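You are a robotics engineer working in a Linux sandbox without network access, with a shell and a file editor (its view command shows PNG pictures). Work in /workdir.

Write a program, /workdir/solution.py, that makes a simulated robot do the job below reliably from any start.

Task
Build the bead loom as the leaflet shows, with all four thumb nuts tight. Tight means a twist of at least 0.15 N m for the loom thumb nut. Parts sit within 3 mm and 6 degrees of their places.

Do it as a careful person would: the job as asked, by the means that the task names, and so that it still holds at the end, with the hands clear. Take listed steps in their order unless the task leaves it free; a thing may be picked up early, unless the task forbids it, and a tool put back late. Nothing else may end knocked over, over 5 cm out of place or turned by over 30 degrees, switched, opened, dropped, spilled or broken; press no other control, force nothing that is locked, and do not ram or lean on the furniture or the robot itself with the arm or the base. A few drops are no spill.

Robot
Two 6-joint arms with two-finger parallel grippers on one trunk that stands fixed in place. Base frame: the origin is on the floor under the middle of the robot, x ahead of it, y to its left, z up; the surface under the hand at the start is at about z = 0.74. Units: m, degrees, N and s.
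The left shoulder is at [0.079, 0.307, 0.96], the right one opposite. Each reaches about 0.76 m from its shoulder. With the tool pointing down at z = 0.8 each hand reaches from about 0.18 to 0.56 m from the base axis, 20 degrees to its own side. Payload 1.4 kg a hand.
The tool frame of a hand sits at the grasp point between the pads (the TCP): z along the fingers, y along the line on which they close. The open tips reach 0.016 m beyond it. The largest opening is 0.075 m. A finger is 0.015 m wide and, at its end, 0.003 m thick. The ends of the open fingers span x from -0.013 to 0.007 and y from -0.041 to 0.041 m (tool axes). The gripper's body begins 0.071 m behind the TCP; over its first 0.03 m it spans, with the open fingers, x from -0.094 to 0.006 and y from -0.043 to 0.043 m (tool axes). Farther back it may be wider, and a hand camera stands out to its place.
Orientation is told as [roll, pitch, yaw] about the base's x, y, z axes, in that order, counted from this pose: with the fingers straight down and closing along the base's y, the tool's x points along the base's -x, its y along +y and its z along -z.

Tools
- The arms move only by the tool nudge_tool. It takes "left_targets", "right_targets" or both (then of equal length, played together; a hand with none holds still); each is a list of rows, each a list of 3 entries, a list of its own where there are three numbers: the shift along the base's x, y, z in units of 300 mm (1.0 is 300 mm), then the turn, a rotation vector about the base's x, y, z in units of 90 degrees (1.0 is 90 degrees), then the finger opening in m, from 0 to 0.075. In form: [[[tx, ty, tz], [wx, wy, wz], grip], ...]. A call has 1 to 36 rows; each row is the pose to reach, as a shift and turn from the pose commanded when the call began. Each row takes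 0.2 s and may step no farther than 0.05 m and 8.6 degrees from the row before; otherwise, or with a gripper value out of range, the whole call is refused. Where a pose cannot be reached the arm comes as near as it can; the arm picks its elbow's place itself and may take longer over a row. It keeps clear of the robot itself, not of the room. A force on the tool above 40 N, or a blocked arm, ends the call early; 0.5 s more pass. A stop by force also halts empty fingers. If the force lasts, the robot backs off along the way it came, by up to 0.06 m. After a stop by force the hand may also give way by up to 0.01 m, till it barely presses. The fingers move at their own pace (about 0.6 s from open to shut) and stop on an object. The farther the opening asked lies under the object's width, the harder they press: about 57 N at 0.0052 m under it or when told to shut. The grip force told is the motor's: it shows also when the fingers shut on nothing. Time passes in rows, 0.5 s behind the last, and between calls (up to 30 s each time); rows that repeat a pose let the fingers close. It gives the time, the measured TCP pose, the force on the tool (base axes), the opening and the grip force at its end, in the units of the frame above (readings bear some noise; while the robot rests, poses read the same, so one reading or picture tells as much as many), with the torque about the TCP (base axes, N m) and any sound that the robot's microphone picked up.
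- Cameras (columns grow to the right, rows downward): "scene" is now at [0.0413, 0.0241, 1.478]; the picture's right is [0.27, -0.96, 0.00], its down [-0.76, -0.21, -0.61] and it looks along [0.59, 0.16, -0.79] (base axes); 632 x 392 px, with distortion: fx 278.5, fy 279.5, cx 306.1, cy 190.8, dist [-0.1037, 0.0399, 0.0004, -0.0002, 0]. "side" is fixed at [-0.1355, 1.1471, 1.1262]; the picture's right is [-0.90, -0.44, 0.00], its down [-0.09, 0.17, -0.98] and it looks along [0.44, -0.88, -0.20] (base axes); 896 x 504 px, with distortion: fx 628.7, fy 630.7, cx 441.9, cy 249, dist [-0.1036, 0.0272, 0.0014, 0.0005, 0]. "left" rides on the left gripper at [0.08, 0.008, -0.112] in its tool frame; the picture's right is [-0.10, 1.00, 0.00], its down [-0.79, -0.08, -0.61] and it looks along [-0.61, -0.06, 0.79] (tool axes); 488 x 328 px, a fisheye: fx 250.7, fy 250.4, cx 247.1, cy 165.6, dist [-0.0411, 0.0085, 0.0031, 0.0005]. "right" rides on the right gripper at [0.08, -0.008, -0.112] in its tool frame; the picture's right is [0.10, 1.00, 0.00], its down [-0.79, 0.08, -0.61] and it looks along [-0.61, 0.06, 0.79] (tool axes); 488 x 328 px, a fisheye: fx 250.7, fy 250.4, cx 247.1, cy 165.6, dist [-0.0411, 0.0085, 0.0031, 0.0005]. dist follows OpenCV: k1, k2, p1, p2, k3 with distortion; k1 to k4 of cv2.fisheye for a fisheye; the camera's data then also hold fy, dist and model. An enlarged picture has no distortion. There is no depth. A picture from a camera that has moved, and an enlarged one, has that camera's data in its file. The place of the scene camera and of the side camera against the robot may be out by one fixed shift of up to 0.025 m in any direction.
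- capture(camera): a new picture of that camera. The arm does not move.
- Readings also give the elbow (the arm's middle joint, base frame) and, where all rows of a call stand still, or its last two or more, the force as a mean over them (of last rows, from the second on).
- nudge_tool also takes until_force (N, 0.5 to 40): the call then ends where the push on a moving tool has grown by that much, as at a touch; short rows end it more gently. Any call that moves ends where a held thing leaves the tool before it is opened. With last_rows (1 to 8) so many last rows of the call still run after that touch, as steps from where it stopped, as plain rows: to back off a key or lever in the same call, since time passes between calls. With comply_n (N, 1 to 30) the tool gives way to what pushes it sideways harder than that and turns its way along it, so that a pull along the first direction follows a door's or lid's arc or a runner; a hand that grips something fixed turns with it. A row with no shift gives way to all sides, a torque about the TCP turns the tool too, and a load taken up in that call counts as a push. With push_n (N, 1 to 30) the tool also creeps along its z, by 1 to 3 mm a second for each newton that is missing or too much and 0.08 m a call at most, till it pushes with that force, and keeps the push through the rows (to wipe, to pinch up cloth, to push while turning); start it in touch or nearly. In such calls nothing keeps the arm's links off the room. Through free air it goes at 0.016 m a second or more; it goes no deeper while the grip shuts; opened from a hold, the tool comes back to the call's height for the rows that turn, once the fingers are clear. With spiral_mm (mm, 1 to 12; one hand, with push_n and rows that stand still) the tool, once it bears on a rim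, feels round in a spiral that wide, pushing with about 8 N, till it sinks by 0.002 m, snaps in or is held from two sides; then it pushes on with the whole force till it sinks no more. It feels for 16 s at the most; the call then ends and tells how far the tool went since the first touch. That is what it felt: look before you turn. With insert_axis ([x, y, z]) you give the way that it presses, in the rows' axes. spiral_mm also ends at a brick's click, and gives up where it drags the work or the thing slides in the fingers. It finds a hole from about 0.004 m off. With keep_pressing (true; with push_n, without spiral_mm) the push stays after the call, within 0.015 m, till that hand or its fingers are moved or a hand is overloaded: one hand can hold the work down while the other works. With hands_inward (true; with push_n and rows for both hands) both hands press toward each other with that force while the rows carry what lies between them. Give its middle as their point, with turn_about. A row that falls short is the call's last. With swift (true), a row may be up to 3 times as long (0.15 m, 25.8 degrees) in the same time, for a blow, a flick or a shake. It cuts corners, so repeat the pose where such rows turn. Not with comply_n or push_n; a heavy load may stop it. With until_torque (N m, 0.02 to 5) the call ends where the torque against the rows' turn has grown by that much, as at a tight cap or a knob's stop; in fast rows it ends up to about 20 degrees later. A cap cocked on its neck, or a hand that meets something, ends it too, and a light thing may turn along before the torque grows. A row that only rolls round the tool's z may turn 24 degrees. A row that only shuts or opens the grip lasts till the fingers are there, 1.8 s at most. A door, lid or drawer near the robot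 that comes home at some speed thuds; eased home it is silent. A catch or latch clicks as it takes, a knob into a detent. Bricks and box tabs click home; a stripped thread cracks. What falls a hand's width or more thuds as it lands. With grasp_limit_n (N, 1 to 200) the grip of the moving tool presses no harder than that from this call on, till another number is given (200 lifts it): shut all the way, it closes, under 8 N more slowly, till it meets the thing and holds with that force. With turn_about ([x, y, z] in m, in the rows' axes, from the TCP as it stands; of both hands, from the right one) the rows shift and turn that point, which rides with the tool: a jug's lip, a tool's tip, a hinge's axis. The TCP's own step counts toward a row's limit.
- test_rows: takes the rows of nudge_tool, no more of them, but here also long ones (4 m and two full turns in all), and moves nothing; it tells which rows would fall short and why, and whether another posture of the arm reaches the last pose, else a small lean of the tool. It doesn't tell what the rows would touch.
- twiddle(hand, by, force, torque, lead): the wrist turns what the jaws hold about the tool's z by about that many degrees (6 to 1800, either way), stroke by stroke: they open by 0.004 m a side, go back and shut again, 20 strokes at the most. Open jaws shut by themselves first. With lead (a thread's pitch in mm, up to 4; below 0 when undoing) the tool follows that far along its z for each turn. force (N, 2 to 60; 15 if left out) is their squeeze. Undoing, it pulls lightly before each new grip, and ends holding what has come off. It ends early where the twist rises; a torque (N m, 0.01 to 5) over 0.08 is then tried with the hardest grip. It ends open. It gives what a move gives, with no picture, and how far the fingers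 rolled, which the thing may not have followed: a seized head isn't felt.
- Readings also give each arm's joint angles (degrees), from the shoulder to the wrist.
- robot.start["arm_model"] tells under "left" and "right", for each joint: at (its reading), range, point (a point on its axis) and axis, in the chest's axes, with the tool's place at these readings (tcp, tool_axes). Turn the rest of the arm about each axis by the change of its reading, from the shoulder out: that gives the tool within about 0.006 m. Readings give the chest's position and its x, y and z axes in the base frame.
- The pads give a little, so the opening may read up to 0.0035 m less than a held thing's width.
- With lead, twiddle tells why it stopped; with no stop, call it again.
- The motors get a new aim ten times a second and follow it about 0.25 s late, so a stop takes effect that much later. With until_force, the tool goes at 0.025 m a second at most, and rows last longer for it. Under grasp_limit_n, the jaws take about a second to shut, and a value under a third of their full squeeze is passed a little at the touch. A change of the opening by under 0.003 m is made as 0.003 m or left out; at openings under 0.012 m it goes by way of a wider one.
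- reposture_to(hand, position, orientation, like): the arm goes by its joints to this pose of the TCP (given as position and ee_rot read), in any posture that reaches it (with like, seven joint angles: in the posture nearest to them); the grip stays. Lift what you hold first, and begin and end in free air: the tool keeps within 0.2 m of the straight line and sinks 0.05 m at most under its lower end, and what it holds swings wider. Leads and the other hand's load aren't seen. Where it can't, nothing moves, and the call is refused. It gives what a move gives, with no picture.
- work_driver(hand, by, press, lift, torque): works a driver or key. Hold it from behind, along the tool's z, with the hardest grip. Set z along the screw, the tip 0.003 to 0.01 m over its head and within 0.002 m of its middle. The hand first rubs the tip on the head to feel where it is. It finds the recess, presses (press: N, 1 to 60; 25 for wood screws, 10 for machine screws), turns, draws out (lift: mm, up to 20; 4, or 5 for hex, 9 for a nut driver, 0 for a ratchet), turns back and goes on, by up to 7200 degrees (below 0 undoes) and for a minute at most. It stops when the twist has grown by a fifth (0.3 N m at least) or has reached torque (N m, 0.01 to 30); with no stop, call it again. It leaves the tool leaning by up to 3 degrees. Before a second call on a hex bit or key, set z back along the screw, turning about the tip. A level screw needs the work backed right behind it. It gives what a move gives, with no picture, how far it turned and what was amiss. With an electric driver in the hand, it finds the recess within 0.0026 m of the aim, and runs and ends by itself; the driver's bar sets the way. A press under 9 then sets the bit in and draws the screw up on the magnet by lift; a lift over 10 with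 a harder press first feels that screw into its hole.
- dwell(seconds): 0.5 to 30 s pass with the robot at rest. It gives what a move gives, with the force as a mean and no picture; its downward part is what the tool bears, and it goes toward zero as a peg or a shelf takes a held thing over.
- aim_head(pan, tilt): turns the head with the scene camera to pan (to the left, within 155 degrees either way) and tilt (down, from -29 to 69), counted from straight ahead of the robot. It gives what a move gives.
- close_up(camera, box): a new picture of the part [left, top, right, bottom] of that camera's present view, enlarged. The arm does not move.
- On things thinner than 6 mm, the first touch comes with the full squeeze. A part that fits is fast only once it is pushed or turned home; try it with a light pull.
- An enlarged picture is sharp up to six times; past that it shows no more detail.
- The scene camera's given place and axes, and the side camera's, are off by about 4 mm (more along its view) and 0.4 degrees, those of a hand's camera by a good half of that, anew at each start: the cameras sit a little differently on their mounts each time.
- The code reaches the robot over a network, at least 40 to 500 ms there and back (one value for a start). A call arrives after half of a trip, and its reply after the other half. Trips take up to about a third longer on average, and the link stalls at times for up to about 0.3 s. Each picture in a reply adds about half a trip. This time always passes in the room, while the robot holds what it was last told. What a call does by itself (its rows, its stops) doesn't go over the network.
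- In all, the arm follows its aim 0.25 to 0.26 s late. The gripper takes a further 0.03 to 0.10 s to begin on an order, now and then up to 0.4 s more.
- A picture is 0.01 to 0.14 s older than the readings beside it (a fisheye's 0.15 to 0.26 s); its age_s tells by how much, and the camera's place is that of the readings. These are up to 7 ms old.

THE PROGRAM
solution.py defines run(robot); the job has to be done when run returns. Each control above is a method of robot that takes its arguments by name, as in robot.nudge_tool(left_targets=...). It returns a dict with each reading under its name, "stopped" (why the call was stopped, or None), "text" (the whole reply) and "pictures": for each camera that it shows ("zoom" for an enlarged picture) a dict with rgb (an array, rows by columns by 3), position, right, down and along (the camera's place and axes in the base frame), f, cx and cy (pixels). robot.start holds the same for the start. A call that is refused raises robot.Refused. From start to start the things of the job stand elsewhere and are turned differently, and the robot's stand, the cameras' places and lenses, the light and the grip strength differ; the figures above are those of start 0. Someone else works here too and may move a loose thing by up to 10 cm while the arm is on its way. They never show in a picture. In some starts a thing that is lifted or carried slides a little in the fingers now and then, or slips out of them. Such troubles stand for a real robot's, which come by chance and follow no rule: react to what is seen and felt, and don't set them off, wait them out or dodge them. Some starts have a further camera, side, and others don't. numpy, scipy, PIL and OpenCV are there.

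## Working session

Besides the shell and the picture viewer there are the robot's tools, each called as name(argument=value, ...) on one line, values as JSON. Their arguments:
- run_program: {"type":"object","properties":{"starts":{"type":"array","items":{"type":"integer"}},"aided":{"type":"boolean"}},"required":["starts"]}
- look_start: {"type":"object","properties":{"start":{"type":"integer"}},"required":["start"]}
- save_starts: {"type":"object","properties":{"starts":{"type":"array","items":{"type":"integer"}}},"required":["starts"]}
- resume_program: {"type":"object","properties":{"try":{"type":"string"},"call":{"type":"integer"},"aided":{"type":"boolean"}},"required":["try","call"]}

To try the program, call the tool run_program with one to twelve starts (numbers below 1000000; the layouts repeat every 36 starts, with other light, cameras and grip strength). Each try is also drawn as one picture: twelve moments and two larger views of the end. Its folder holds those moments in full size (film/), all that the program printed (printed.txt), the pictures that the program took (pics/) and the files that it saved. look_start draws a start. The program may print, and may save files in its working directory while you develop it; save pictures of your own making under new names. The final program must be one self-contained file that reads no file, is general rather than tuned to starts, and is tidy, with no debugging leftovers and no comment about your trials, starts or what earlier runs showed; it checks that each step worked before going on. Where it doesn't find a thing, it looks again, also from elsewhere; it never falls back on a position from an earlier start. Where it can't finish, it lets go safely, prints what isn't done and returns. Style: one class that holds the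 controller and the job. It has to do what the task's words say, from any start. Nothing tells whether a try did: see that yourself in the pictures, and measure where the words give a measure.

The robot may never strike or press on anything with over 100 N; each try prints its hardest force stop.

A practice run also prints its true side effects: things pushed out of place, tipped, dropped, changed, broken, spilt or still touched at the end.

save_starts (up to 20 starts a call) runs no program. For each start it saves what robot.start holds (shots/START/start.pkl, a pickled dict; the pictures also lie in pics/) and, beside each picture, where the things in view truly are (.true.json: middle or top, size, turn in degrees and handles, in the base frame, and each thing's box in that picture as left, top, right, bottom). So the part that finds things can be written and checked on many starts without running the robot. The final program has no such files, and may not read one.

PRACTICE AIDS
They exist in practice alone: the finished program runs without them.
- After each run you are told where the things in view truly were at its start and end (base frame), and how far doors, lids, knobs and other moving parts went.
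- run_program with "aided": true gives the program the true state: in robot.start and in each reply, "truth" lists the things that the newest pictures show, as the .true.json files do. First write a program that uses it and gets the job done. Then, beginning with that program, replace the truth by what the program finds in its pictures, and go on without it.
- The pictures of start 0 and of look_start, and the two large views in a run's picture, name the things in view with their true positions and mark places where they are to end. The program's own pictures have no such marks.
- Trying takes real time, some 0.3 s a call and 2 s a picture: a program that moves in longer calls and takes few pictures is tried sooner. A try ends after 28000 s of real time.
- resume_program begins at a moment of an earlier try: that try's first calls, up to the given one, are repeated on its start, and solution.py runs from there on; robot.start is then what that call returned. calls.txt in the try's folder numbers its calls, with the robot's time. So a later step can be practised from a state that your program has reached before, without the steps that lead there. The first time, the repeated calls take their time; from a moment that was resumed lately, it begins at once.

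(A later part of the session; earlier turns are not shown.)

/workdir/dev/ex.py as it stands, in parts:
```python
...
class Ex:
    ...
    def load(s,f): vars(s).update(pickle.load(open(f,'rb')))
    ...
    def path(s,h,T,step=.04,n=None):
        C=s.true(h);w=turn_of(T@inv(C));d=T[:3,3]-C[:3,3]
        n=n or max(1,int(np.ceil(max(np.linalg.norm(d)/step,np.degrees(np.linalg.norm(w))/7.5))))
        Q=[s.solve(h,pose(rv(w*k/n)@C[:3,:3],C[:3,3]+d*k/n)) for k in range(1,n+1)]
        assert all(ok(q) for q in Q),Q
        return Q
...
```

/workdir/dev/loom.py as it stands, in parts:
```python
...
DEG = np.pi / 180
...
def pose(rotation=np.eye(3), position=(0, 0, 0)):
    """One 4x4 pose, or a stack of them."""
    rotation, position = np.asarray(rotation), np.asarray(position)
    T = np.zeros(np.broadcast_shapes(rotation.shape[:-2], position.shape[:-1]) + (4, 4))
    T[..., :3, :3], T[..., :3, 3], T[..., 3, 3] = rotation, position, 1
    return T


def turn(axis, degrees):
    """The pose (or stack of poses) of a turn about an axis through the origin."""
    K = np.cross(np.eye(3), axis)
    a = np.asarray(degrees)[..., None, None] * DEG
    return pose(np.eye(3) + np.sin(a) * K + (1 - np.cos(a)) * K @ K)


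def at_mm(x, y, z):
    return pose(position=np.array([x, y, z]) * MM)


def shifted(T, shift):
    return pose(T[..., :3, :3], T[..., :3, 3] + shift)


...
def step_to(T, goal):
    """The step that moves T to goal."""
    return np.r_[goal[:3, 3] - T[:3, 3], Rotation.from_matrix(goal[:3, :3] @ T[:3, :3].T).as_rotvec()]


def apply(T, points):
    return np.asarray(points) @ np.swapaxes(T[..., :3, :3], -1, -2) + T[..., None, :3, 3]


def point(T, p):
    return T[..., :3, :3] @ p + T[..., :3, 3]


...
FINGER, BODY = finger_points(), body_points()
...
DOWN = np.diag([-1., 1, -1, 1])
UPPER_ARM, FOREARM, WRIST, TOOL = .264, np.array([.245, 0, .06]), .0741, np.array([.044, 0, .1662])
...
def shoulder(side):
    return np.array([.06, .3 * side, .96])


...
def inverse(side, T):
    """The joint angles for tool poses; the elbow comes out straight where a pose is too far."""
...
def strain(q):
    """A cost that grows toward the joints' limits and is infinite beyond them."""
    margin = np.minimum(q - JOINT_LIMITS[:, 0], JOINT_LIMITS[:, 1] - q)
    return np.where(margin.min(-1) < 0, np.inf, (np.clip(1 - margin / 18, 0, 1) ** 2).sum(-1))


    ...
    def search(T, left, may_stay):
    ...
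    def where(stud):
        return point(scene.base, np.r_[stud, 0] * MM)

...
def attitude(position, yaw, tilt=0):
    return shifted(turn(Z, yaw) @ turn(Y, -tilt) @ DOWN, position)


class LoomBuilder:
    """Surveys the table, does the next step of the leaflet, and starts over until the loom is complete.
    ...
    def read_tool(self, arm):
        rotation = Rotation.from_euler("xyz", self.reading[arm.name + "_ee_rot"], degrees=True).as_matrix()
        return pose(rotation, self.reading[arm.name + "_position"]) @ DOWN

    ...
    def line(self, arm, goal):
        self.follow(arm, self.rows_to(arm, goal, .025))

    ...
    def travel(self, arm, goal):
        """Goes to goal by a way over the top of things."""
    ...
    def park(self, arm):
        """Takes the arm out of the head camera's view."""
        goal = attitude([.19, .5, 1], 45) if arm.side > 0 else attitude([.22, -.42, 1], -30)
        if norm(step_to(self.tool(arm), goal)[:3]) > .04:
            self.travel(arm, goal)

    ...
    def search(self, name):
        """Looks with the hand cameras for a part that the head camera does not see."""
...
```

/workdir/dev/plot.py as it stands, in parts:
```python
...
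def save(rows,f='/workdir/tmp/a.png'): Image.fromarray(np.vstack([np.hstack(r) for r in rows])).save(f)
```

run_program(starts=[0])

```text
start 0: the program ran to its end; ended at 47 s after 120 calls; force stops 0; side effects: none; picture: runs/026_start0/film.png
truly, at the start (base frame, m): loom base middle [0.513, -0.018, 0.788], turned -90.0 degrees; side rail middle [0.463, 0.194, 0.772], turned 0.0 degrees; warp roller middle [0.528, 0.252, 0.764], turned -90.0 degrees; spring comb middle [0.301, 0.24, 0.76], turned -178.0 degrees; side rail middle [0.476, -0.229, 0.772], turned -175.0 degrees; warp roller middle [0.627, -0.315, 0.761], turned -50.0 degrees; spring comb middle [0.377, -0.288, 0.77], turned -90.0 degrees; bearing block middle [0.541, 0.413, 0.746], turned 92.0 degrees; bearing block middle [0.587, 0.343, 0.756], turned -162.0 degrees; bearing block middle [0.47, -0.364, 0.756], turned -90.0 degrees; bearing block middle [0.526, -0.364, 0.756], turned -90.0 degrees; thread spool middle [0.365, -0.146, 0.766], turned -11.0 degrees; seed bead dish middle [0.288, 0.098, 0.75], turned -58.0 degrees; loom thumb nut middle [0.345, 0.352, 0.757], turned -59.0 degrees; loom thumb nut middle [0.358, 0.262, 0.757], turned 79.0 degrees; loom thumb nut middle [0.353, -0.358, 0.757], turned 0.0 degrees
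truly, at the end (base frame, m): loom base middle [0.513, -0.018, 0.788], turned -90.0 degrees; side rail middle [0.463, 0.194, 0.772], turned 0.0 degrees; warp roller middle [0.528, 0.252, 0.764], turned -90.0 degrees; spring comb middle [0.301, 0.24, 0.76], turned -178.0 degrees; side rail middle [0.476, -0.229, 0.772], turned -175.0 degrees; warp roller middle [0.627, -0.315, 0.761], turned -50.0 degrees; spring comb middle [0.377, -0.288, 0.77], turned -90.0 degrees; bearing block middle [0.541, 0.413, 0.746], turned 92.0 degrees; bearing block middle [0.587, 0.343, 0.756], turned -162.0 degrees; bearing block middle [0.47, -0.364, 0.756], turned -90.0 degrees; bearing block middle [0.526, -0.364, 0.756], turned -90.0 degrees; thread spool middle [0.365, -0.146, 0.766], turned -11.0 degrees; seed bead dish middle [0.288, 0.098, 0.75], turned -58.0 degrees; loom thumb nut middle [0.345, 0.352, 0.757], turned -59.0 degrees; loom thumb nut middle [0.358, 0.262, 0.757], turned 79.0 degrees; loom thumb nut middle [0.353, -0.358, 0.757], turned 0.0 degrees
```

```bash
cd /workdir; cat > tmp/p1.py <<'EOF'
import pickle,re,sys,numpy as np
sys.path.insert(0,'dev')
from loom import *
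np.set_printoptions(precision=0,suppress=True,linewidth=200)
for side,y,z,yaw,tilt,Ts,text in pickle.load(open('runs/026_start0/probe.pkl','rb')):
    if side<0: continue
    l=[x for x in text.split('\n') if 'short' in x or 'reach' in x]
    m=re.search(r'short: row ([\d, ]+) \(row (\d+): ([^;]*)',text)
    if m:
        rows=[int(x) for x in m.group(1).split(',')]
        i=rows[0]-1
        P=apply(Ts[i],BODY); j=P[:,0].argmin()
        print(y,z,yaw,tilt,'x=%.2f'%Ts[i][0,3],rows[0],len(rows),m.group(3)[:36],P[j]*1000,inverse(side,Ts[i]))
    else: print(y,z,yaw,tilt,l)
EOF
python3 tmp/p1.py
```

```text
0.3 0.76 0 0 x=0.20 23 7 the arm would meet the robot's body [ 96. 278. 881.] [  0.   9. 156.  15.  -0.   0.]
0.3 0.76 0 30 x=0.31 12 18 the arm would meet the robot's body [159. 278. 812.] [  0.  10. 160. -20.  -0.   0.]
0.3 0.76 0 50 x=0.31 12 18 joint 3 at its end (1 is at the shou [144. 255. 889.] [  0.  26. 177. -73.  -0.   0.]
0.3 0.76 -60 30 x=0.26 17 13 the arm would meet the robot's body [118. 284. 920.] [-16.   4. 174. -28.   8. -46.]
0.3 0.8 0 0 x=0.21 22 8 the arm would meet the robot's body [106. 278. 921.] [  0.   0. 150.  29.  -0.   0.]
0.3 0.8 0 30 x=0.31 12 18 the arm would meet the robot's body [159. 278. 852.] [  0.  -3. 157.  -4.  -0.   0.]
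0.3 0.8 0 50 x=0.32 11 19 the arm would meet the robot's body [154. 255. 929.] [  0.  -1. 174. -43.  -0.   0.]
0.3 0.8 -60 30 x=0.24 19 11 the arm would meet the robot's body [ 98. 284. 960.] [-18. -25. 174.   2.   9. -44.]
0.3 0.84 0 0 x=0.22 21 9 the arm would meet the robot's body [116. 278. 961.] [  0.  -5. 143.  42.  -0.   0.]
0.3 0.84 0 30 x=0.24 19 11 the arm would meet the robot's body [ 89. 278. 892.] [  0. -35. 164.  21.  -0.   0.]
0.3 0.84 0 50 x=0.32 11 19 the arm would meet the robot's body [154. 255. 969.] [  0. -21. 170. -19.  -0.   0.]
0.3 0.84 -60 30 x=0.23 20 10 the arm would meet the robot's body [  88.  284. 1000.] [-20. -42. 168.  25.  10. -43.]
0.3 0.88 0 0 x=0.21 22 8 the arm would meet the robot's body [ 106.  278. 1001.] [  0. -13. 139.  54.  -0.   0.]
0.3 0.88 0 30 x=0.27 16 14 the arm would meet the robot's body [119. 278. 932.] [  0. -30. 152.  28.  -0.   0.]
0.3 0.88 0 50 x=0.26 17 13 the arm would meet the robot's body [  94.  255. 1009.] [  0. -59. 169.  20.  -0.   0.]
0.3 0.88 -60 30 x=0.19 24 6 the arm would meet the robot's body [  48.  284. 1040.] [-30. -60. 162.  52.  14. -33.]
0.3 0.92 0 0 x=0.19 24 6 the arm would meet the robot's body [  86.  278. 1041.] [  0. -21. 135.  66.  -0.   0.]
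0.3 0.92 0 30 x=0.27 16 14 the arm would meet the robot's body [119. 278. 972.] [  0. -33. 144.  39.  -0.   0.]
0.3 0.92 0 50 x=0.28 15 15 the arm would meet the robot's body [ 114.  255. 1049.] [  0. -52. 159.  23.  -0.   0.]
0.3 0.92 -60 30 x=0.20 23 7 the arm would meet the robot's body [  58.  284. 1080.] [-27. -56. 152.  57.  13. -37.]
0.15 0.76 0 0 x=0.16 27 3 the arm would meet the robot's body [ 56. 128. 881.] [-46.  13. 150.  17.  -0.  46.]
0.15 0.76 0 30 x=0.31 12 18 the arm would meet the robot's body [159. 128. 812.] [-36.  17. 147.  -9.  17.  32.]
0.15 0.76 0 50 x=0.29 14 16 the arm would meet the robot's body [124. 105. 889.] [-49.  20. 164. -42.  35.  36.]
0.15 0.76 -60 30 x=0.26 17 13 the arm would meet the robot's body [118. 134. 920.] [-54.  17. 151.  -7.  24. -10.]
0.15 0.8 0 0 x=0.16 27 3 the arm would meet the robot's body [ 56. 128. 921.] [-46.   3. 147.  30.  -0.  46.]
0.15 0.8 0 30 x=0.31 12 18 the arm would meet the robot's body [159. 128. 852.] [-36.   8. 144.   3.  17.  32.]
0.15 0.8 0 50 x=0.32 11 19 the arm would meet the robot's body [154. 105. 929.] [-43.   8. 159. -28.  31.  31.]
0.15 0.8 -60 30 x=0.24 19 11 the arm would meet the robot's body [ 98. 134. 960.] [-58.   5. 150.   8.  25.  -5.]
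0.15 0.84 0 0 x=0.16 27 3 the arm would meet the robot's body [ 56. 128. 961.] [-46.  -4. 143.  42.  -0.  46.]
0.15 0.84 0 30 x=0.17 26 4 the arm would meet the robot's body [ 19. 128. 892.] [-67. -20. 155.  32.  27.  63.]
0.15 0.84 0 50 x=0.32 11 19 the arm would meet the robot's body [154. 105. 969.] [-43.  -4. 156. -13.  31.  31.]
0.15 0.84 -60 30 x=0.23 20 10 the arm would meet the robot's body [  88.  134. 1000.] [-61.  -5. 147.  22.  26.  -3.]
0.15 0.88 0 0 ['every row is in reach']
0.15 0.88 0 30 ['every row is in reach']
0.15 0.88 0 50 ['every row is in reach']
0.15 0.88 -60 30 x=0.19 24 6 the arm would meet the robot's body [  48.  134. 1040.] [-71. -14. 143.  40.  28.   8.]
0.15 0.92 0 0 ['every row is in reach']
0.15 0.92 0 30 ['every row is in reach']
0.15 0.92 0 50 ['every row is in reach']
0.15 0.92 -60 30 ['every row is in reach']
-0.1 0.76 0 0 x=0.42 1 8 the arm can't take that pose from th [ 316. -122.  881.] [-45.  86.  14.  80.  -0.  45.]
-0.1 0.76 0 30 x=0.31 12 18 the arm would meet the robot's body [ 159. -122.  812.] [-63.  49.  88.  29.  26.  59.]
-0.1 0.76 0 50 x=0.29 14 16 the arm would meet the robot's body [ 124. -145.  889.] [-72.  46. 101.  13.  47.  63.]
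-0.1 0.76 -60 30 x=0.39 4 26 the arm would meet the other arm [ 248. -116.  920.] [-59.  64.  62.  38.  25.  -5.]
-0.1 0.8 0 0 x=0.42 1 22 the arm can't take that pose from th [ 316. -122.  921.] [-45.  82.  14.  85.  -0.  45.]
-0.1 0.8 0 30 x=0.42 1 29 the arm would meet the other arm [ 269. -122.  852.] [-52.  57.  62.  41.  23.  48.]
-0.1 0.8 0 50 x=0.39 4 23 the arm would meet the other arm [ 224. -145.  929.] [-60.  47.  90.  13.  42.  48.]
-0.1 0.8 -60 30 x=0.42 1 29 the arm would meet the other arm [ 278. -116.  960.] [-56.  65.  50.  47.  24.  -8.]
-0.1 0.84 0 0 x=0.42 1 28 joint 4 at its end (1 is at the shou [ 316. -122.  961.] [-45.  78.  14.  89.  -0.  45.]
-0.1 0.84 0 30 x=0.42 1 29 the arm would meet the other arm [ 269. -122.  892.] [-52.  54.  58.  48.  23.  48.]
-0.1 0.84 0 50 x=0.42 1 29 the arm would meet the other arm [ 254. -145.  969.] [-57.  45.  83.  19.  40.  45.]
-0.1 0.84 -60 30 x=0.42 1 29 the arm would meet the other arm [ 278. -116. 1000.] [-56.  63.  45.  55.  24.  -8.]
-0.1 0.88 0 0 x=0.42 1 29 joint 4 at its end (1 is at the shou [ 316. -122. 1001.] [-45.  74.  14.  93.  -0.  45.]
-0.1 0.88 0 30 x=0.36 7 23 the arm would meet the other arm [ 209. -122.  932.] [-57.  44.  68.  51.  25.  54.]
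-0.1 0.88 0 50 x=0.42 1 29 the arm would meet the other arm [ 254. -145. 1009.] [-57.  42.  79.  26.  40.  45.]
-0.1 0.88 -60 30 x=0.42 1 29 the arm would meet the other arm [ 278. -116. 1040.] [-56.  63.  35.  64.  24.  -8.]
-0.1 0.92 0 0 x=0.42 1 13 joint 4 at its end (1 is at the shou [ 316. -122. 1041.] [-45.  70.  14.  96.  -0.  45.]
-0.1 0.92 0 30 ['every row is in reach']
-0.1 0.92 0 50 ['every row is in reach']
-0.1 0.92 -60 30 x=0.42 1 29 the arm would meet the other arm [ 278. -116. 1080.] [-56.  69.  14.  79.  24.  -8.]
```

```bash
cd /workdir; cat > tmp/p2.py <<'EOF'
import pickle,re,sys,numpy as np
sys.path.insert(0,'dev')
from loom import *
np.set_printoptions(precision=0,suppress=True,linewidth=200)
D=[]
for side,y,z,yaw,tilt,Ts,text in pickle.load(open('runs/026_start0/probe.pkl','rb')):
    m=re.search(r'short: row ([\d, ]+) \(row (\d+): ([^;]*)',text)
    if m and 'body' in m.group(3):
        i=int(m.group(2))-1
        if i>0: D.append((side,y,z,yaw,tilt,Ts[i-1],Ts[i]))
    elif not m: D.append((side,y,z,yaw,tilt,Ts[-1],None))
def gap(side,T,x0,z0,r,z1):
    P=apply(T,BODY)
    d=np.c_[P[:,0]-x0,P[:,2]-z0]
    a=np.where((d>0).any(1),norm(np.maximum(d,0),axis=1),d.max(1))
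    d=np.c_[norm((P-shoulder(side))[:,:2],axis=1)-r,P[:,2]-z1]
    b=np.where((d>0).any(1),norm(np.maximum(d,0),axis=1),d.max(1))
    return a.min(),b.min()
best=[]
for x0 in np.arange(.1,.18,.005):
  for z0 in np.arange(.84,.92,.005):
    f=np.array([gap(d[0],d[5],x0,z0,0,0)[0] for d in D if d[1]<.2]);c=np.array([gap(d[0],d[6],x0,z0,0,0)[0] for d in D if d[1]<.2 and d[6] is not None])
    best.append((np.mean((c-np.mean(c))**2)**.5,x0,z0,c.mean(),f.min()))
print(sorted(best)[:4])
for d in D:
    if d[0]>0: print(d[:5],'%.2f'%d[5][0,3],np.array(gap(d[0],d[5],.15,.885,.04,1.1))*1000,None if d[6] is None else np.array(gap(d[0],d[6],.15,.885,.04,1.1))*1000)
EOF
python3 tmp/p2.py
```

```text
[(np.float64(0.01711021234868763), np.float64(0.15500000000000005), np.float64(0.895), np.float64(-0.006079692969232342), np.float64(-0.041810000000000014)), (np.float64(0.01711021234868763), np.float64(0.16000000000000006), np.float64(0.9), np.float64(-0.011079692969232348), np.float64(-0.04681000000000002)), (np.float64(0.01711021234868763), np.float64(0.16500000000000006), np.float64(0.905), np.float64(-0.01607969296923235), np.float64(-0.05181000000000002)), (np.float64(0.01711021234868763), np.float64(0.17000000000000007), np.float64(0.91), np.float64(-0.021079692969232355), np.float64(-0.05681000000000003))]
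(1, 0.3, 0.76, 0, 0) 0.21 [-23.   6.] [-32.  -4.]
(1, 0.3, 0.76, 0, 30) 0.32 [19. 69.] [ 9. 59.]
(1, 0.3, 0.76, -60, 30) 0.27 [-2. 30.] [-12.  20.]
(1, 0.3, 0.8, 0, 0) 0.22 [ 8. 16.] [8. 6.]
(1, 0.3, 0.8, 0, 30) 0.32 [19. 69.] [ 9. 59.]
(1, 0.3, 0.8, 0, 50) 0.33 [20. 64.] [10. 54.]
(1, 0.3, 0.8, -60, 30) 0.25 [-16.  10.] [-22.   1.]
(1, 0.3, 0.84, 0, 0) 0.23 [48. 26.] [48. 16.]
(1, 0.3, 0.84, 0, 30) 0.25 [-6. -1.] [ -6. -11.]
(1, 0.3, 0.84, 0, 50) 0.33 [20. 64.] [10. 54.]
(1, 0.3, 0.84, -60, 30) 0.24 [5. 1.] [ 5. -8.]
(1, 0.3, 0.88, 0, 0) 0.22 [88. 16.] [82.  6.]
(1, 0.3, 0.88, 0, 30) 0.28 [36. 29.] [34. 19.]
(1, 0.3, 0.88, 0, 50) 0.27 [-8.  4.] [-9. -6.]
(1, 0.3, 0.88, -60, 30) 0.20 [ 33. -24.] [ 33. -23.]
(1, 0.3, 0.92, 0, 0) 0.20 [112.  -4.] [109. -14.]
(1, 0.3, 0.92, 0, 30) 0.28 [75. 29.] [74. 19.]
(1, 0.3, 0.92, 0, 50) 0.29 [32. 24.] [32. 14.]
(1, 0.3, 0.92, -60, 30) 0.21 [ 73. -20.] [ 73. -20.]
(1, 0.15, 0.76, 0, 0) 0.17 [-32.  88.] [-32.  88.]
(1, 0.15, 0.76, 0, 30) 0.32 [ 19. 128.] [  9. 122.]
(1, 0.15, 0.76, 0, 50) 0.30 [-10.  88.] [-20.  83.]
(1, 0.15, 0.76, -60, 30) 0.27 [-2. 73.] [-12.  65.]
(1, 0.15, 0.8, 0, 0) 0.17 [ 8. 88.] [ 2. 88.]
(1, 0.15, 0.8, 0, 30) 0.32 [ 19. 128.] [  9. 122.]
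(1, 0.15, 0.8, 0, 50) 0.33 [ 20. 108.] [ 10. 101.]
(1, 0.15, 0.8, -60, 30) 0.25 [-16.  58.] [-22.  51.]
(1, 0.15, 0.84, 0, 0) 0.17 [27. 88.] [24. 88.]
(1, 0.15, 0.84, 0, 30) 0.18 [-6. 65.] [-6. 65.]
(1, 0.15, 0.84, 0, 50) 0.33 [ 20. 108.] [ 10. 101.]
(1, 0.15, 0.84, -60, 30) 0.24 [ 5. 51.] [ 5. 45.]
(1, 0.15, 0.88, 0, 0) 0.14 [64. 87.] None
(1, 0.15, 0.88, 0, 30) 0.14 [34. 65.] None
(1, 0.15, 0.88, 0, 50) 0.14 [-9. 65.] None
(1, 0.15, 0.88, -60, 30) 0.20 [33. 29.] [33. 23.]
(1, 0.15, 0.92, 0, 0) 0.14 [104.  87.] None
(1, 0.15, 0.92, 0, 30) 0.14 [74. 65.] None
(1, 0.15, 0.92, 0, 50) 0.14 [31. 65.] None
(1, 0.15, 0.92, -60, 30) 0.14 [73.  9.] None
(1, -0.1, 0.76, 0, 30) 0.32 [ 19. 345.] [  9. 341.]
(1, -0.1, 0.76, 0, 50) 0.30 [-10. 323.] [-20. 321.]
(1, -0.1, 0.92, 0, 30) 0.14 [ 74. 315.] None
(1, -0.1, 0.92, 0, 50) 0.14 [ 31. 315.] None
```

```bash
cd /workdir; cp dev/loom.py solution.py; cat >> solution.py <<'EOF'

import re, pickle
def run(robot):
    b = LoomBuilder(robot); out = []
    rng = np.random.default_rng(1)
    for arm in b.arms: b.park(arm)
    for arm in b.arms:
        b.travel(arm, attitude([.4, .1 * arm.side, .9], -30 * arm.side))
        T0 = b.read_tool(arm); n = 0
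        while n < 700:
            d = rng.uniform(0, 360); 
            T = shifted(turn(Z, d) @ turn(Y, rng.uniform(0, 62)) @ turn(Z, rng.uniform(0, 360)) @ DOWN, [rng.uniform(.24, .42), arm.side * rng.uniform(-.22, .5), rng.uniform(.75, .9)])
            q = inverse(arm.side, T)
            if not np.isfinite(strain(q)) or apply(T, BODY)[:, 0].min() > .23 and arm.side * T[1, 3] > -.1: continue
            s = step_to(T0, T); n += 1
            r = robot.test_rows(**{arm.name + '_targets': [[(s[:3] / .3).tolist(), (s[3:] / DEG / 90).tolist(), .04]]})
            out.append((arm.side, T, r['text']))
        b.park(arm)
    pickle.dump(out, open('probe.pkl', 'wb'))
EOF
```

```text
(no output)
```

run_program(starts=[0])

```text
start 0: the program ran to its end; ended at 549 s after 1406 calls; force stops 0; side effects: none; picture: runs/027_start0/film.png
truly, at the start (base frame, m): loom base middle [0.513, -0.018, 0.788], turned -90.0 degrees; side rail middle [0.463, 0.194, 0.772], turned 0.0 degrees; warp roller middle [0.528, 0.252, 0.764], turned -90.0 degrees; spring comb middle [0.301, 0.24, 0.76], turned -178.0 degrees; side rail middle [0.476, -0.229, 0.772], turned -175.0 degrees; warp roller middle [0.627, -0.315, 0.761], turned -50.0 degrees; spring comb middle [0.377, -0.288, 0.77], turned -90.0 degrees; bearing block middle [0.541, 0.413, 0.746], turned 92.0 degrees; bearing block middle [0.587, 0.343, 0.756], turned -162.0 degrees; bearing block middle [0.47, -0.364, 0.756], turned -90.0 degrees; bearing block middle [0.526, -0.364, 0.756], turned -90.0 degrees; thread spool middle [0.365, -0.146, 0.766], turned -11.0 degrees; seed bead dish middle [0.288, 0.098, 0.75], turned -58.0 degrees; loom thumb nut middle [0.345, 0.352, 0.757],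 turned -59.0 degrees; loom thumb nut middle [0.358, 0.262, 0.757], turned 79.0 degrees; loom thumb nut middle [0.353, -0.358, 0.757], turned 0.0 degrees
truly, at the end (base frame, m): loom base middle [0.513, -0.018, 0.788], turned -90.0 degrees; side rail middle [0.463, 0.194, 0.772], turned 0.0 degrees; warp roller middle [0.528, 0.252, 0.764], turned -90.0 degrees; spring comb middle [0.301, 0.24, 0.76], turned -178.0 degrees; side rail middle [0.476, -0.229, 0.772], turned -175.0 degrees; warp roller middle [0.627, -0.315, 0.761], turned -50.0 degrees; spring comb middle [0.377, -0.288, 0.77], turned -90.0 degrees; bearing block middle [0.541, 0.413, 0.746], turned 92.0 degrees; bearing block middle [0.587, 0.343, 0.756], turned -162.0 degrees; bearing block middle [0.47, -0.364, 0.756], turned -90.0 degrees; bearing block middle [0.526, -0.364, 0.756], turned -90.0 degrees; thread spool middle [0.365, -0.146, 0.766], turned -11.0 degrees; seed bead dish middle [0.288, 0.098, 0.75], turned -58.0 degrees; loom thumb nut middle [0.345, 0.352, 0.757], turned -59.0 degrees; loom thumb nut middle [0.358, 0.262, 0.757], turned 79.0 degrees; loom thumb nut middle [0.353, -0.358, 0.757], turned 0.0 degrees
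```

```bash
cd /workdir; cat > tmp/p3.py <<'EOF'
import pickle,re,sys,numpy as np,collections
sys.path.insert(0,'dev')
from loom import *
np.set_printoptions(precision=0,suppress=True,linewidth=200)
D=pickle.load(open('runs/027_start0/probe.pkl','rb'))
cnt=collections.Counter();R=[]
for side,T,text in D:
    m=re.search(r'\(row (\d+): ([^;]*)',text)
    k=m.group(2)[:34] if m else 'ok'; cnt[k]+=1
    R.append((side,T,k,'no clear posture' in text))
print(cnt)
im=np.full((500,1500,3),255,np.uint8)
for side,T,k,nc in R:
    c=point(T,np.array([.08,0,-.112])); w=point(T,-TOOL)
    col=(0,160,0) if k=='ok' else (255,0,0) if 'body' in k else (0,0,255) if 'other' in k else (200,0,200)
    cv2.circle(im,(int(c[0]*1000),int(500-(c[2]-.7)*1300)),3,col,-1 if nc or k=='ok' else 1)
    if c[2]>.89: cv2.circle(im,(int(500+c[0]*1000),int(250-side*c[1]*400)),3,col,-1 if nc or k=='ok' else 1)
    if c[0]>.2: cv2.circle(im,(int(1000+w[0]*1000),int(250-side*w[1]*400)),3,col,-1 if nc or k=='ok' else 1)
for x in range(0,1500,100): cv2.line(im,(x,0),(x,500),(200,200,200))
for z in (.8,.85,.9,.95): cv2.line(im,(0,int(500-(z-.7)*1300)),(500,int(500-(z-.7)*1300)),(200,200,200))
from PIL import Image; Image.fromarray(im).save('tmp/o.png')
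EOF
python3 tmp/p3.py
```

```text
Counter({'ok': 1272, "the arm would meet the robot's bod": 109, 'joint 6 at its end (1 is at the sh': 14, 'joint 4 at its end (1 is at the sh': 4, 'joint 3, 6 at its end (1 is at the': 1})
```

View /workdir/tmp/o.png

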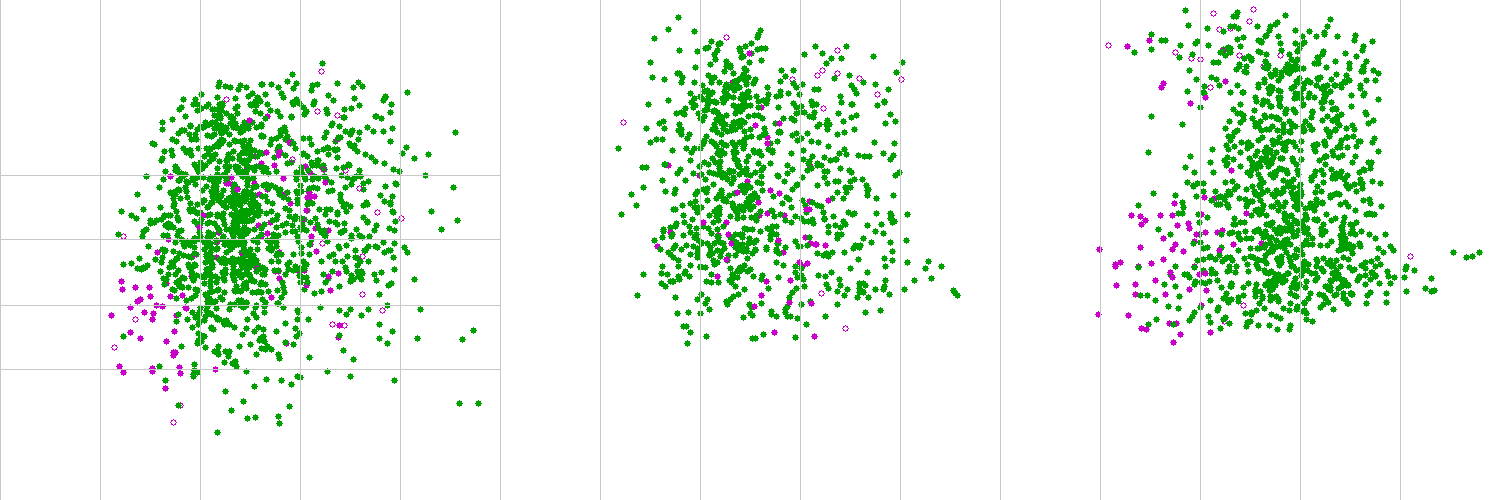

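```bash
cd /workdir; cat > tmp/p4.py <<'EOF'
exec(open('tmp/p3.py').read().split('im=np.full')[0])
def pts(side,T):
    q=inverse(side,T)
    A=pose(position=shoulder(side)) @ turn(Z, q[0]) @ at_mm(20, 0, 0) @ turn(Y, q[1]) @ pose(position=Z * UPPER_ARM)
    B=A @ turn(Y, q[2] - 90) @ pose(position=FOREARM)
    return q,A[:3,3],B[:3,3],point(T,-TOOL),point(T,np.array([.08,0,-.112]))
for side,T,k,nc in R:
    q,e,f,w,c=pts(side,T)
    if k!='ok' and not (c[0]<.19 and c[2]<.88):
        S=np.array([1,side,1])*1000
        print(side,k[:22],int(nc),q*[side,1,1,1,side,side],'el',e*S,'fore',f*S,'wr',w*S,'cam',c*S)
EOF
python3 tmp/p4.py | sort -k2,5 | head -120 | cut -c1-190 | sed 's/  */ /g; s/\. / /g; s/\.\]/]/g; s/the arm would meet the/B/'
```

```text
Counter({'ok': 1272, "B robot's bod": 109, 'joint 6 at its end (1 is at the sh': 14, 'joint 4 at its end (1 is at the sh': 4, 'joint 3, 6 at its end (1 is at the': 1})
-1 joint 3, 6 at its end 0 [ 35 22 150 30 -59 108] el [ 158 369 1204] fore [233 423 970] wr [210 407 901] cam [323 354 954]
-1 joint 4 at its end (1 0 [-42 58 55 83 -41 83] el [ 241 136 1099] fore [ 426 -31 1057] wr [411 -17 986] cam [ 322 -110 1030]
-1 joint 4 at its end (1 0 [-67 77 54 69 49 -88] el [ 167 44 1018] fore [ 254 -162 901] wr [ 244 -138 831] cam [ 363 -106 887]
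1 joint 4 at its end (1 0 [ -71 74 44 70 56 -111] el [ 149 41 1032] fore [ 228 -190 968] wr [ 225 -180 895] cam [ 346 -195 953]
1 joint 4 at its end (1 1 [ -79 52 87 74 52 -100] el [ 104 77 1124] fore [ 144 -126 980] wr [136 -87 918] cam [ 262 -115 959]
-1 joint 6 at its end (1 0 [ 40 34 124 41 -40 112] el [ 190 409 1178] fore [300 502 971] wr [281 485 901] cam [402 427 916]
-1 joint 6 at its end (1 0 [ 46 22 142 4 -33 112] el [ 142 385 1205] fore [229 475 986] wr [240 486 913] cam [360 429 939]
-1 joint 6 at its end (1 0 [ 56 61 105 73 -26 89] el [ 200 507 1090] fore [266 606 867] wr [231 554 829] cam [345 481 834]
-1 joint 6 at its end (1 0 [ 57 51 96 76 -12 103] el [ 182 489 1126] fore [281 643 952] wr [253 601 898] cam [363 531 858]
-1 joint 6 at its end (1 0 [ 58 22 125 35 -41 98] el [ 124 401 1205] fore [ 221 555 1030] wr [219 552 956] cam [338 500 996]
-1 joint 6 at its end (1 1 [ 72 19 139 47 -50 88] el [ 93 401 1209] fore [ 137 540 1003] wr [127 509 937] cam [250 492 992]
1 joint 6 at its end (1 0 [ 38 36 127 56 -44 101] el [ 197 407 1174] fore [300 488 958] wr [263 459 900] cam [377 389 921]
1 joint 6 at its end (1 0 [ 51 6 128 53 -7 107] el [ 90 336 1223] fore [ 228 504 1095] wr [ 222 498 1021] cam [338 442 978]
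1 joint 6 at its end (1 0 [ 51 39 143 8 -54 111] el [ 177 446 1164] fore [209 486 917] wr [201 476 844] cam [322 449 897]
1 joint 6 at its end (1 0 [ 54 1 134 60 -19 111] el [ 75 320 1224] fore [ 202 495 1095] wr [ 191 480 1023] cam [317 437 999]
1 joint 6 at its end (1 0 [ 55 55 104 64 -40 112] el [ 194 493 1113] fore [277 613 907] wr [249 572 852] cam [382 548 846]
1 joint 6 at its end (1 0 [ 59 14 138 50 -25 91] el [ 103 371 1216] fore [ 190 516 1030] wr [175 493 961] cam [293 425 962]
1 joint 6 at its end (1 0 [ 62 56 101 80 -19 104] el [ 171 511 1109] fore [242 645 907] wr [214 590 866] cam [333 534 835]
1 joint 6 at its end (1 0 [ 77 12 145 31 -57 107] el [ 77 373 1218] fore [ 111 522 1017] wr [109 512 943] cam [ 226 530 1008]
-1 B 1 [ -57 28 127 29 3 -101] el [ 138 180 1193] fore [224 46 998] wr [222 49 924] cam [338 98 874]
-1 B 1 [ -62 23 136 43 31 -113] el [ 117 192 1203] fore [185 63 998] wr [172 86 929] cam [306 102 923]
-1 B 1 [ -64 15 135 -9 -6 -103] el [ 98 221 1215] fore [ 174 63 1035] wr [194 20 978] cam [325 12 944]
-1 B 1 [ -77 71 38 67 19 -107] el [ 122 37 1044] fore [ 179 -207 1018] wr [ 180 -211 944] cam [ 315 -217 933]
-1 B 1 [ -80 64 60 45 42 -107] el [ 104 46 1074] fore [ 144 -187 986] wr [ 147 -200 913] cam [ 274 -207 958]
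-1 B 1 [ -81 53 104 54 49 -103] el [ 97 73 1120] fore [121 -78 920] wr [115 -41 856] cam [243 -73 889]
-1 B 1 [ 29 2 159 17 -10 89] el [ 87 315 1224] fore [ 204 381 1011] wr [206 382 936] cam [268 266 905]
-1 B 1 [ 36 31 140 51 -45 62] el [ 185 391 1187] fore [266 450 956] wr [226 421 901] cam [279 317 968]
-1 B 1 [-48 29 129 34 -0 -90] el [ 158 190 1192] fore [256 80 988] wr [246 91 915] cam [330 183 861]
-1 B 1 [-49 30 134 67 35 -83] el [ 160 184 1188] fore [241 88 969] wr [204 131 922] cam [311 210 951]
-1 B 1 [-62 36 109 55 17 -70] el [ 142 145 1173] fore [ 231 -22 1007] wr [220 -0 937] cam [310 101 934]
-1 B 1 [-62 50 113 66 37 -32] el [ 164 102 1128] fore [222 -10 910] wr [196 39 862] cam [238 143 939]
-1 B 1 [-68 43 101 41 12 -79] el [ 135 115 1153] fore [208 -65 991] wr [206 -59 917] cam [317 14 891]
-1 B 1 [-69 42 103 34 10 -45] el [ 130 117 1157] fore [199 -60 991] wr [199 -61 917] cam [258 55 878]
-1 B 1 [-71 36 134 32 38 -77] el [ 118 133 1172] fore [150 37 941] wr [142 63 872] cam [259 118 911]
-1 B 1 [-73 27 111 24 22 -68] el [ 101 168 1196] fore [ 163 -33 1057] wr [170 -55 987] cam [279 23 965]
-1 B 1 [-73 43 123 29 45 -29] el [ 119 109 1153] fore [153 -4 930] wr [148 14 858] cam [194 137 889]
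-1 B 1 [-74 26 147 8 50 -29] el [ 97 170 1197] fore [122 83 962] wr [121 84 888] cam [168 211 900]
-1 B 1 [-76 24 155 -23 42 -46] el [ 90 177 1201] fore [105 116 957] wr [111 87 889] cam [191 195 872]
-1 B 1 [-76 35 108 20 30 -35] el [ 102 134 1176] fore [ 150 -56 1017] wr [155 -77 946] cam [219 36 905]
-1 B 1 [-80 47 106 60 43 -63] el [ 98 91 1141] fore [128 -71 950] wr [121 -31 887] cam [231 17 948]
-1 B 1 [-81 25 126 -1 36 -66] el [ 82 168 1198] fore [ 110 1 1012] wr [116 -36 948] cam [229 39 944]
-1 B 1 [-84 33 112 20 58 -36] el [ 77 136 1181] fore [ 95 -52 1013] wr [ 97 -70 941] cam [170 43 949]
1 B 0 [-20 -30 164 16 50 1] el [ -46 339 1188] fore [ 158 264 1060] wr [193 251 996] cam [123 320 903]
1 B 1 [ -31 5 153 16 -14 -111] el [ 96 279 1223] fore [ 224 202 1020] wr [232 198 946] cam [328 256 872]
1 B 1 [ -56 17 138 25 9 -109] el [ 114 220 1213] fore [ 202 89 1016] wr [202 89 942] cam [328 124 908]
1 B 1 [ -68 30 120 28 14 -105] el [ 117 160 1189] fore [ 183 -2 1007] wr [183 -4 933] cam [315 14 909]
1 B 1 [ -68 48 124 -43 38 -101] el [ 139 100 1138] fore [173 12 904] wr [195 -42 858] cam [311 17 897]
1 B 1 [ -69 39 135 31 34 -104] el [ 125 126 1165] fore [156 44 929] wr [145 73 861] cam [280 85 870]
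1 B 1 [ -70 12 143 28 46 -107] el [ 86 230 1218] fore [ 141 81 1023] wr [140 84 949] cam [267 91 995]
1 B 1 [ -72 24 150 -4 42 -112] el [ 101 178 1201] fore [128 97 963] wr [132 85 890] cam [259 85 935]
1 B 1 [ -77 52 128 -57 14 -108] el [ 111 77 1122] fore [124 18 877] wr [138 -42 837] cam [272 -54 856]
1 B 1 [ 27 30 162 1 -60 97] el [ 195 368 1189] fore [205 372 937] wr [190 365 865] cam [267 282 939]
1 B 1 [ 46 -2 162 22 -34 88] el [ 69 309 1224] fore [ 164 409 1013] wr [161 407 939] cam [255 312 964]
1 B 1 [ 48 44 163 -32 -56 103] el [ 194 451 1151] fore [158 411 905] wr [163 417 831] cam [261 357 903]
1 B 1 [ 68 22 139 30 -33 56] el [ 105 412 1204] fore [155 537 991] wr [150 523 918] cam [233 420 943]
1 B 1 [-48 4 143 26 7 -87] el [ 86 271 1223] fore [ 208 134 1050] wr [214 128 977] cam [310 214 937]
1 B 1 [-55 31 119 16 -31 -88] el [ 150 173 1186] fore [ 252 30 1005] wr [262 15 933] cam [339 41 825]
1 B 1 [-58 35 160 -59 35 -37] el [ 150 154 1176] fore [147 159 924] wr [174 115 871] cam [215 224 800]
1 B 1 [-59 27 127 26 -4 -80] el [ 133 182 1196] fore [ 217 44 1002] wr [217 44 928] cam [306 124 865]
1 B 1 [-59 31 127 -1 -18 -91] el [ 140 167 1187] fore [218 39 984] wr [233 14 916] cam [339 35 834]
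1 B 1 [-60 17 129 28 3 -58] el [ 108 215 1212] fore [ 201 52 1043] wr [205 44 970] cam [270 149 914]
1 B 1 [-61 13 139 12 12 -92] el [ 98 230 1217] fore [ 179 84 1028] wr [188 66 957] cam [310 121 932]
1 B 1 [-62 17 139 3 9 -66] el [ 106 214 1212] fore [ 177 78 1012] wr [190 55 943] cam [279 141 890]
1 B 1 [-64 42 137 -2 52 -35] el [ 147 123 1156] fore [176 64 912] wr [178 61 838] cam [210 191 854]
1 B 1 [-64 46 128 40 47 -25] el [ 152 111 1144] fore [190 33 907] wr [172 70 846] cam [199 186 910]
1 B 1 [-65 34 133 51 40 -57] el [ 132 148 1178] fore [180 45 953] wr [161 86 894] cam [248 170 955]
1 B 1 [-68 21 134 -6 0 -69] el [ 103 194 1206] fore [ 161 49 1008] wr [175 14 944] cam [279 68 876]
1 B 1 [-69 28 118 43 28 -99] el [ 111 165 1193] fore [ 177 -9 1022] wr [173 2 949] cam [305 31 956]
1 B 1 [-69 28 129 26 31 -84] el [ 111 166 1193] fore [165 24 991] wr [164 28 917] cam [284 87 935]
1 B 1 [-70 37 92 35 -6 -70] el [ 121 132 1171] fore [ 199 -82 1062] wr [ 206 -102 991] cam [302 -42 916]
1 B 1 [-72 42 132 -42 5 -76] el [ 120 114 1158] fore [147 30 921] wr [164 -23 872] cam [286 2 821]
1 B 1 [-72 45 87 57 13 -81] el [ 124 103 1146] fore [ 193 -109 1027] wr [190 -98 954] cam [307 -34 933]
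1 B 1 [-72 49 88 18 12 -63] el [ 127 91 1133] fore [ 192 -109 994] wr [ 202 -139 927] cam [304 -66 876]
1 B 1 [-73 28 111 12 12 -84] el [ 102 162 1193] fore [ 162 -35 1047] wr [173 -69 982] cam [299 -32 952]
1 B 1 [-74 66 48 51 8 -65] el [ 134 50 1068] fore [ 205 -188 1025] wr [ 210 -207 953] cam [ 312 -133 903]
1 B 1 [-75 31 118 23 28 -95] el [ 101 151 1187] fore [ 148 -22 1010] wr [151 -33 936] cam [283 -5 947]
1 B 1 [-75 49 113 58 52 -48] el [ 118 88 1132] fore [153 -39 917] wr [140 7 860] cam [226 70 944]
1 B 1 [-76 37 100 15 9 -80] el [ 104 127 1171] fore [ 157 -77 1033] wr [ 166 -111 968] cam [290 -77 928]
1 B 1 [-76 63 77 11 32 -81] el [ 120 52 1080] fore [ 167 -147 933] wr [ 176 -183 868] cam [ 299 -127 875]
1 B 1 [-77 69 44 82 36 -75] el [ 119 40 1054] fore [ 174 -203 1012] wr [ 169 -183 941] cam [ 290 -132 975]
1 B 1 [-78 88 33 45 53 -75] el [119 22 970] fore [ 169 -213 894] wr [ 173 -231 823] cam [ 276 -161 876]
1 B 1 [-80 37 106 1 32 -92] el [ 93 123 1170] fore [ 128 -68 1010] wr [ 136 -111 950] cam [266 -80 967]
1 B 1 [-81 52 86 47 48 -5] el [ 97 75 1122] fore [ 131 -131 980] wr [ 130 -124 906] cam [157 8 891]
1 B 1 [-81 60 79 0 51 -93] el [ 100 55 1093] fore [ 134 -149 948] wr [ 142 -197 892] cam [ 254 -142 943]
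1 B 1 [-82 39 110 8 42 -37] el [ 86 115 1164] fore [111 -60 984] wr [115 -88 916] cam [193 19 888]
1 B 1 [-82 42 110 5 51 -76] el [ 88 107 1157] fore [113 -60 970] wr [117 -89 902] cam [226 -23 944]
1 B 1 [-82 50 86 15 40 -45] el [ 93 80 1129] fore [ 124 -130 993] wr [ 129 -165 928] cam [217 -67 899]
1 B 1 [-83 40 125 21 49 -61] el [ 85 110 1161] fore [100 -8 938] wr [ 99 1 865] cam [203 69 919]
1 B 1 [-85 61 88 1 49 -85] el [ 81 50 1087] fore [ 95 -126 906] wr [ 98 -162 841] cam [ 216 -114 887]
```

```bash
cd /workdir; cat > tmp/p5.py <<'EOF'
exec(open('tmp/p4.py').read().split('for side,T,k,nc in R:')[0])
rows=[]
for side,T,k,nc in R:
    q,e,f,w,c=pts(side,T)
    if not (c[0]<.19 and c[2]<.88) and 'joint' not in k:
        rows.append((k!='ok',q*[side,1,1,1,side,side],side,T))
bad=np.array([r[0] for r in rows]);Q=np.array([r[1] for r in rows])
im=np.full((600,1200,3),255,np.uint8)
for b,q,side,T in rows:
    col=(255,0,0) if b else (0,160,0)
    cv2.circle(im,(int(300+q[0]*2.5),int(300-q[5]*2.5)),3,col,-1)
    w=point(T,-TOOL); yaw=np.arctan2(-T[1,0]*side,-T[0,0])/DEG
    cv2.circle(im,(int(600+w[0]*1200),int(300-yaw*1.5)),3,col,-1)
for x in range(600,1200,120): cv2.line(im,(x,0),(x,600),(200,200,200))
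from PIL import Image; Image.fromarray(im).save('tmp/o.png')
EOF
python3 tmp/p5.py
```

```text
Counter({'ok': 1272, "the arm would meet the robot's bod": 109, 'joint 6 at its end (1 is at the sh': 14, 'joint 4 at its end (1 is at the sh': 4, 'joint 3, 6 at its end (1 is at the': 1})
```

View /workdir/tmp/o.png

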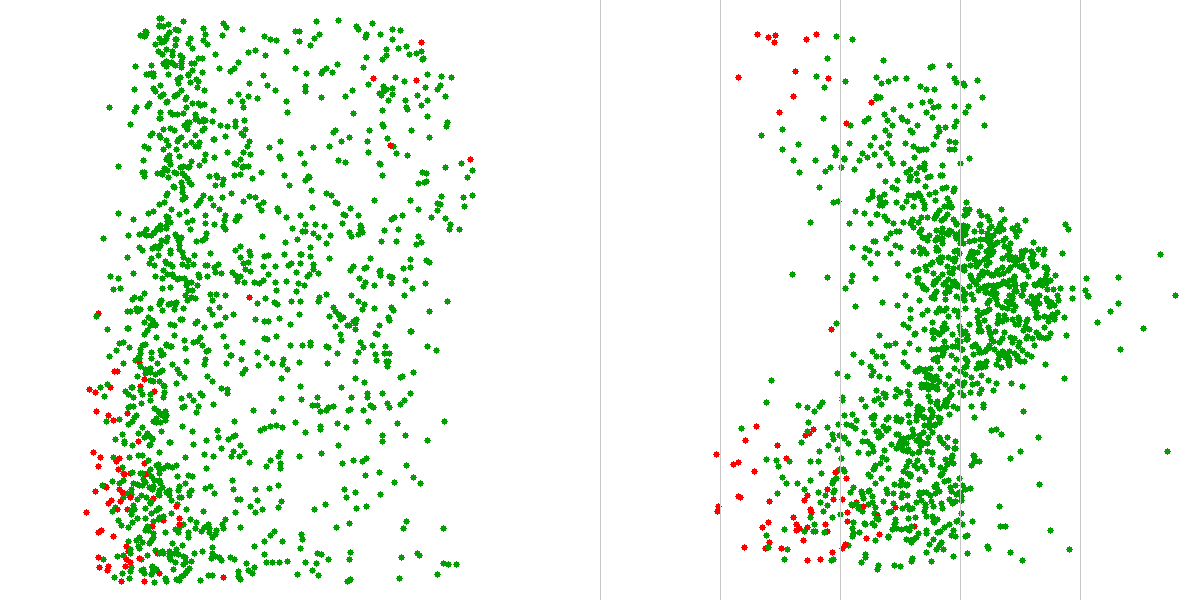

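```bash
cd /workdir; cat > tmp/p6.py <<'EOF'
exec(open('tmp/p5.py').read().split('im=np.full')[0])
Ts=np.array([r[3] for r in rows]);S=np.array([r[2] for r in rows])
res=[]
for px in np.arange(-.24,.05,.02):
  for pz in np.arange(-.24,.02,.02):
    P=point(Ts,np.array([px,0,pz]))
    for name,z0 in [('plate',z) for z in (.84,.86,.88,.9,.92,.95,1.)]:
        for x0 in np.arange(.12,.24,.01):
            pred=(P[:,0]<x0)&(P[:,2]<z0)
            res.append(((pred!=bad).sum(),(bad&~pred).sum(),name,round(px,2),round(pz,2),round(x0,2),z0))
    for xm in (-.05,0,.04):
        d=np.hypot(P[:,0]-xm,P[:,1])
        for r in np.arange(.08,.3,.01):
            pred=d<r
            res.append(((pred!=bad).sum(),(bad&~pred).sum(),'mast',round(px,2),round(pz,2),xm,round(r,2)))
res.sort(key=lambda r:r[0]);print(bad.sum())
for r in res[:12]: print(*r)
EOF
python3 tmp/p6.py
```

```text
Counter({'ok': 1272, "the arm would meet the robot's bod": 109, 'joint 6 at its end (1 is at the sh': 14, 'joint 4 at its end (1 is at the sh': 4, 'joint 3, 6 at its end (1 is at the': 1})
70
28 18 plate -0.06 -0.06 0.22 0.88
28 15 plate -0.06 -0.04 0.23 0.86
29 17 plate -0.08 -0.06 0.21 0.88
29 22 plate -0.04 -0.08 0.22 0.9
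30 17 plate -0.08 -0.08 0.21 0.88
30 12 plate -0.08 -0.08 0.21 0.9
30 21 plate -0.08 -0.04 0.21 0.86
30 18 plate -0.06 -0.08 0.22 0.88
30 12 plate -0.06 -0.08 0.22 0.9
30 23 plate -0.06 -0.06 0.22 0.86
30 20 plate -0.04 -0.04 0.23 0.88
31 24 plate -0.08 -0.08 0.2 0.88
```

```bash
cd /workdir; cat > tmp/p7.py <<'EOF'
exec(open('tmp/p4.py').read().split('for side,T,k,nc in R:')[0])
R=[r for r in R if 'joint' not in r[2]]
bad=np.array([r[2]!='ok' for r in R]);Ts=np.array([r[1] for r in R]);S=np.array([r[0] for r in R])
from scipy.optimize import minimize
def boxd(P,x0,z0):
    d=np.c_[P[:,0]-x0,P[:,2]-z0]
    return np.where((d>0).any(1),norm(np.maximum(d,0),axis=1),d.max(1))
def gaps(v):
    x0,z0,rc,px,pz,rp,wz,rw,xm,rm=v
    c=point(Ts,np.array([.08,0,-.112]));p=point(Ts,np.array([px,0,pz]));w=point(Ts,np.array([-.044,0,wz]))
    return np.array([boxd(c,x0,z0)-rc,boxd(p,x0,z0)-rp,boxd(w,x0,z0)-rw,np.hypot(w[:,0]-xm,w[:,1])-rm])
def loss(v):
    g=gaps(v).min(0)/.004
    return np.logaddexp(0,np.where(bad,g,-g)).sum()
best=None;rng=np.random.default_rng(0)
for i in range(12):
    r=minimize(loss,np.array([.15,.84,.035,-.06,-.06,.07,-.16,.05,0,.15])+rng.normal(0,.015,10),method='Nelder-Mead',options=dict(maxiter=2500,adaptive=True))
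    if best is None or r.fun<best.fun: best=r
np.set_printoptions(precision=3)
g=gaps(best.x);print(best.fun,best.x,((g.min(0)<0)!=bad).sum(),np.bincount(g.argmin(0)[bad]))
print(np.sort(g.min(0)[bad])[-20:],np.sort(g.min(0)[~bad])[:20])
np.set_printoptions(precision=0)
for i in np.flatnonzero(bad&(g.min(0)>.008)): 
    q,e,f,w,c=pts(S[i],Ts[i]);print(S[i],q,Ts[i][:3,3]*1000,w*1000,c*1000,g[:,i]*1000)
EOF
python3 tmp/p7.py
```

```text
Counter({'ok': 1272, "the arm would meet the robot's bod": 109, 'joint 6 at its end (1 is at the sh': 14, 'joint 4 at its end (1 is at the sh': 4, 'joint 3, 6 at its end (1 is at the': 1})
103.66651306825393 [ 0.157  0.843  0.023 -0.056 -0.06   0.064 -0.173  0.031 -0.015  0.113] 39 [40 61  8]
[0.001 0.001 0.001 0.001 0.002 0.002 0.002 0.003 0.003 0.003 0.004 0.005 0.006 0.007 0.007 0.007 0.007 0.008 0.008 0.037] [-0.041 -0.038 -0.021 -0.015 -0.014 -0.013 -0.011 -0.005 -0.005 -0.004 -0.003 -0.002 -0.002 -0.001 -0.001 -0.    -0.    -0.     0.     0.001]
1 [-20. -30. 164.  16.  50.   1.] [252. 365. 882.] [193. 251. 996.] [123. 320. 903.] [ 37.  83. 129. 208.]
1 [-48.   4. 143.  26.   7. -87.] [272. 157. 818.] [214. 128. 977.] [310. 214. 937.] [157.   8. 120. 148.]
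```

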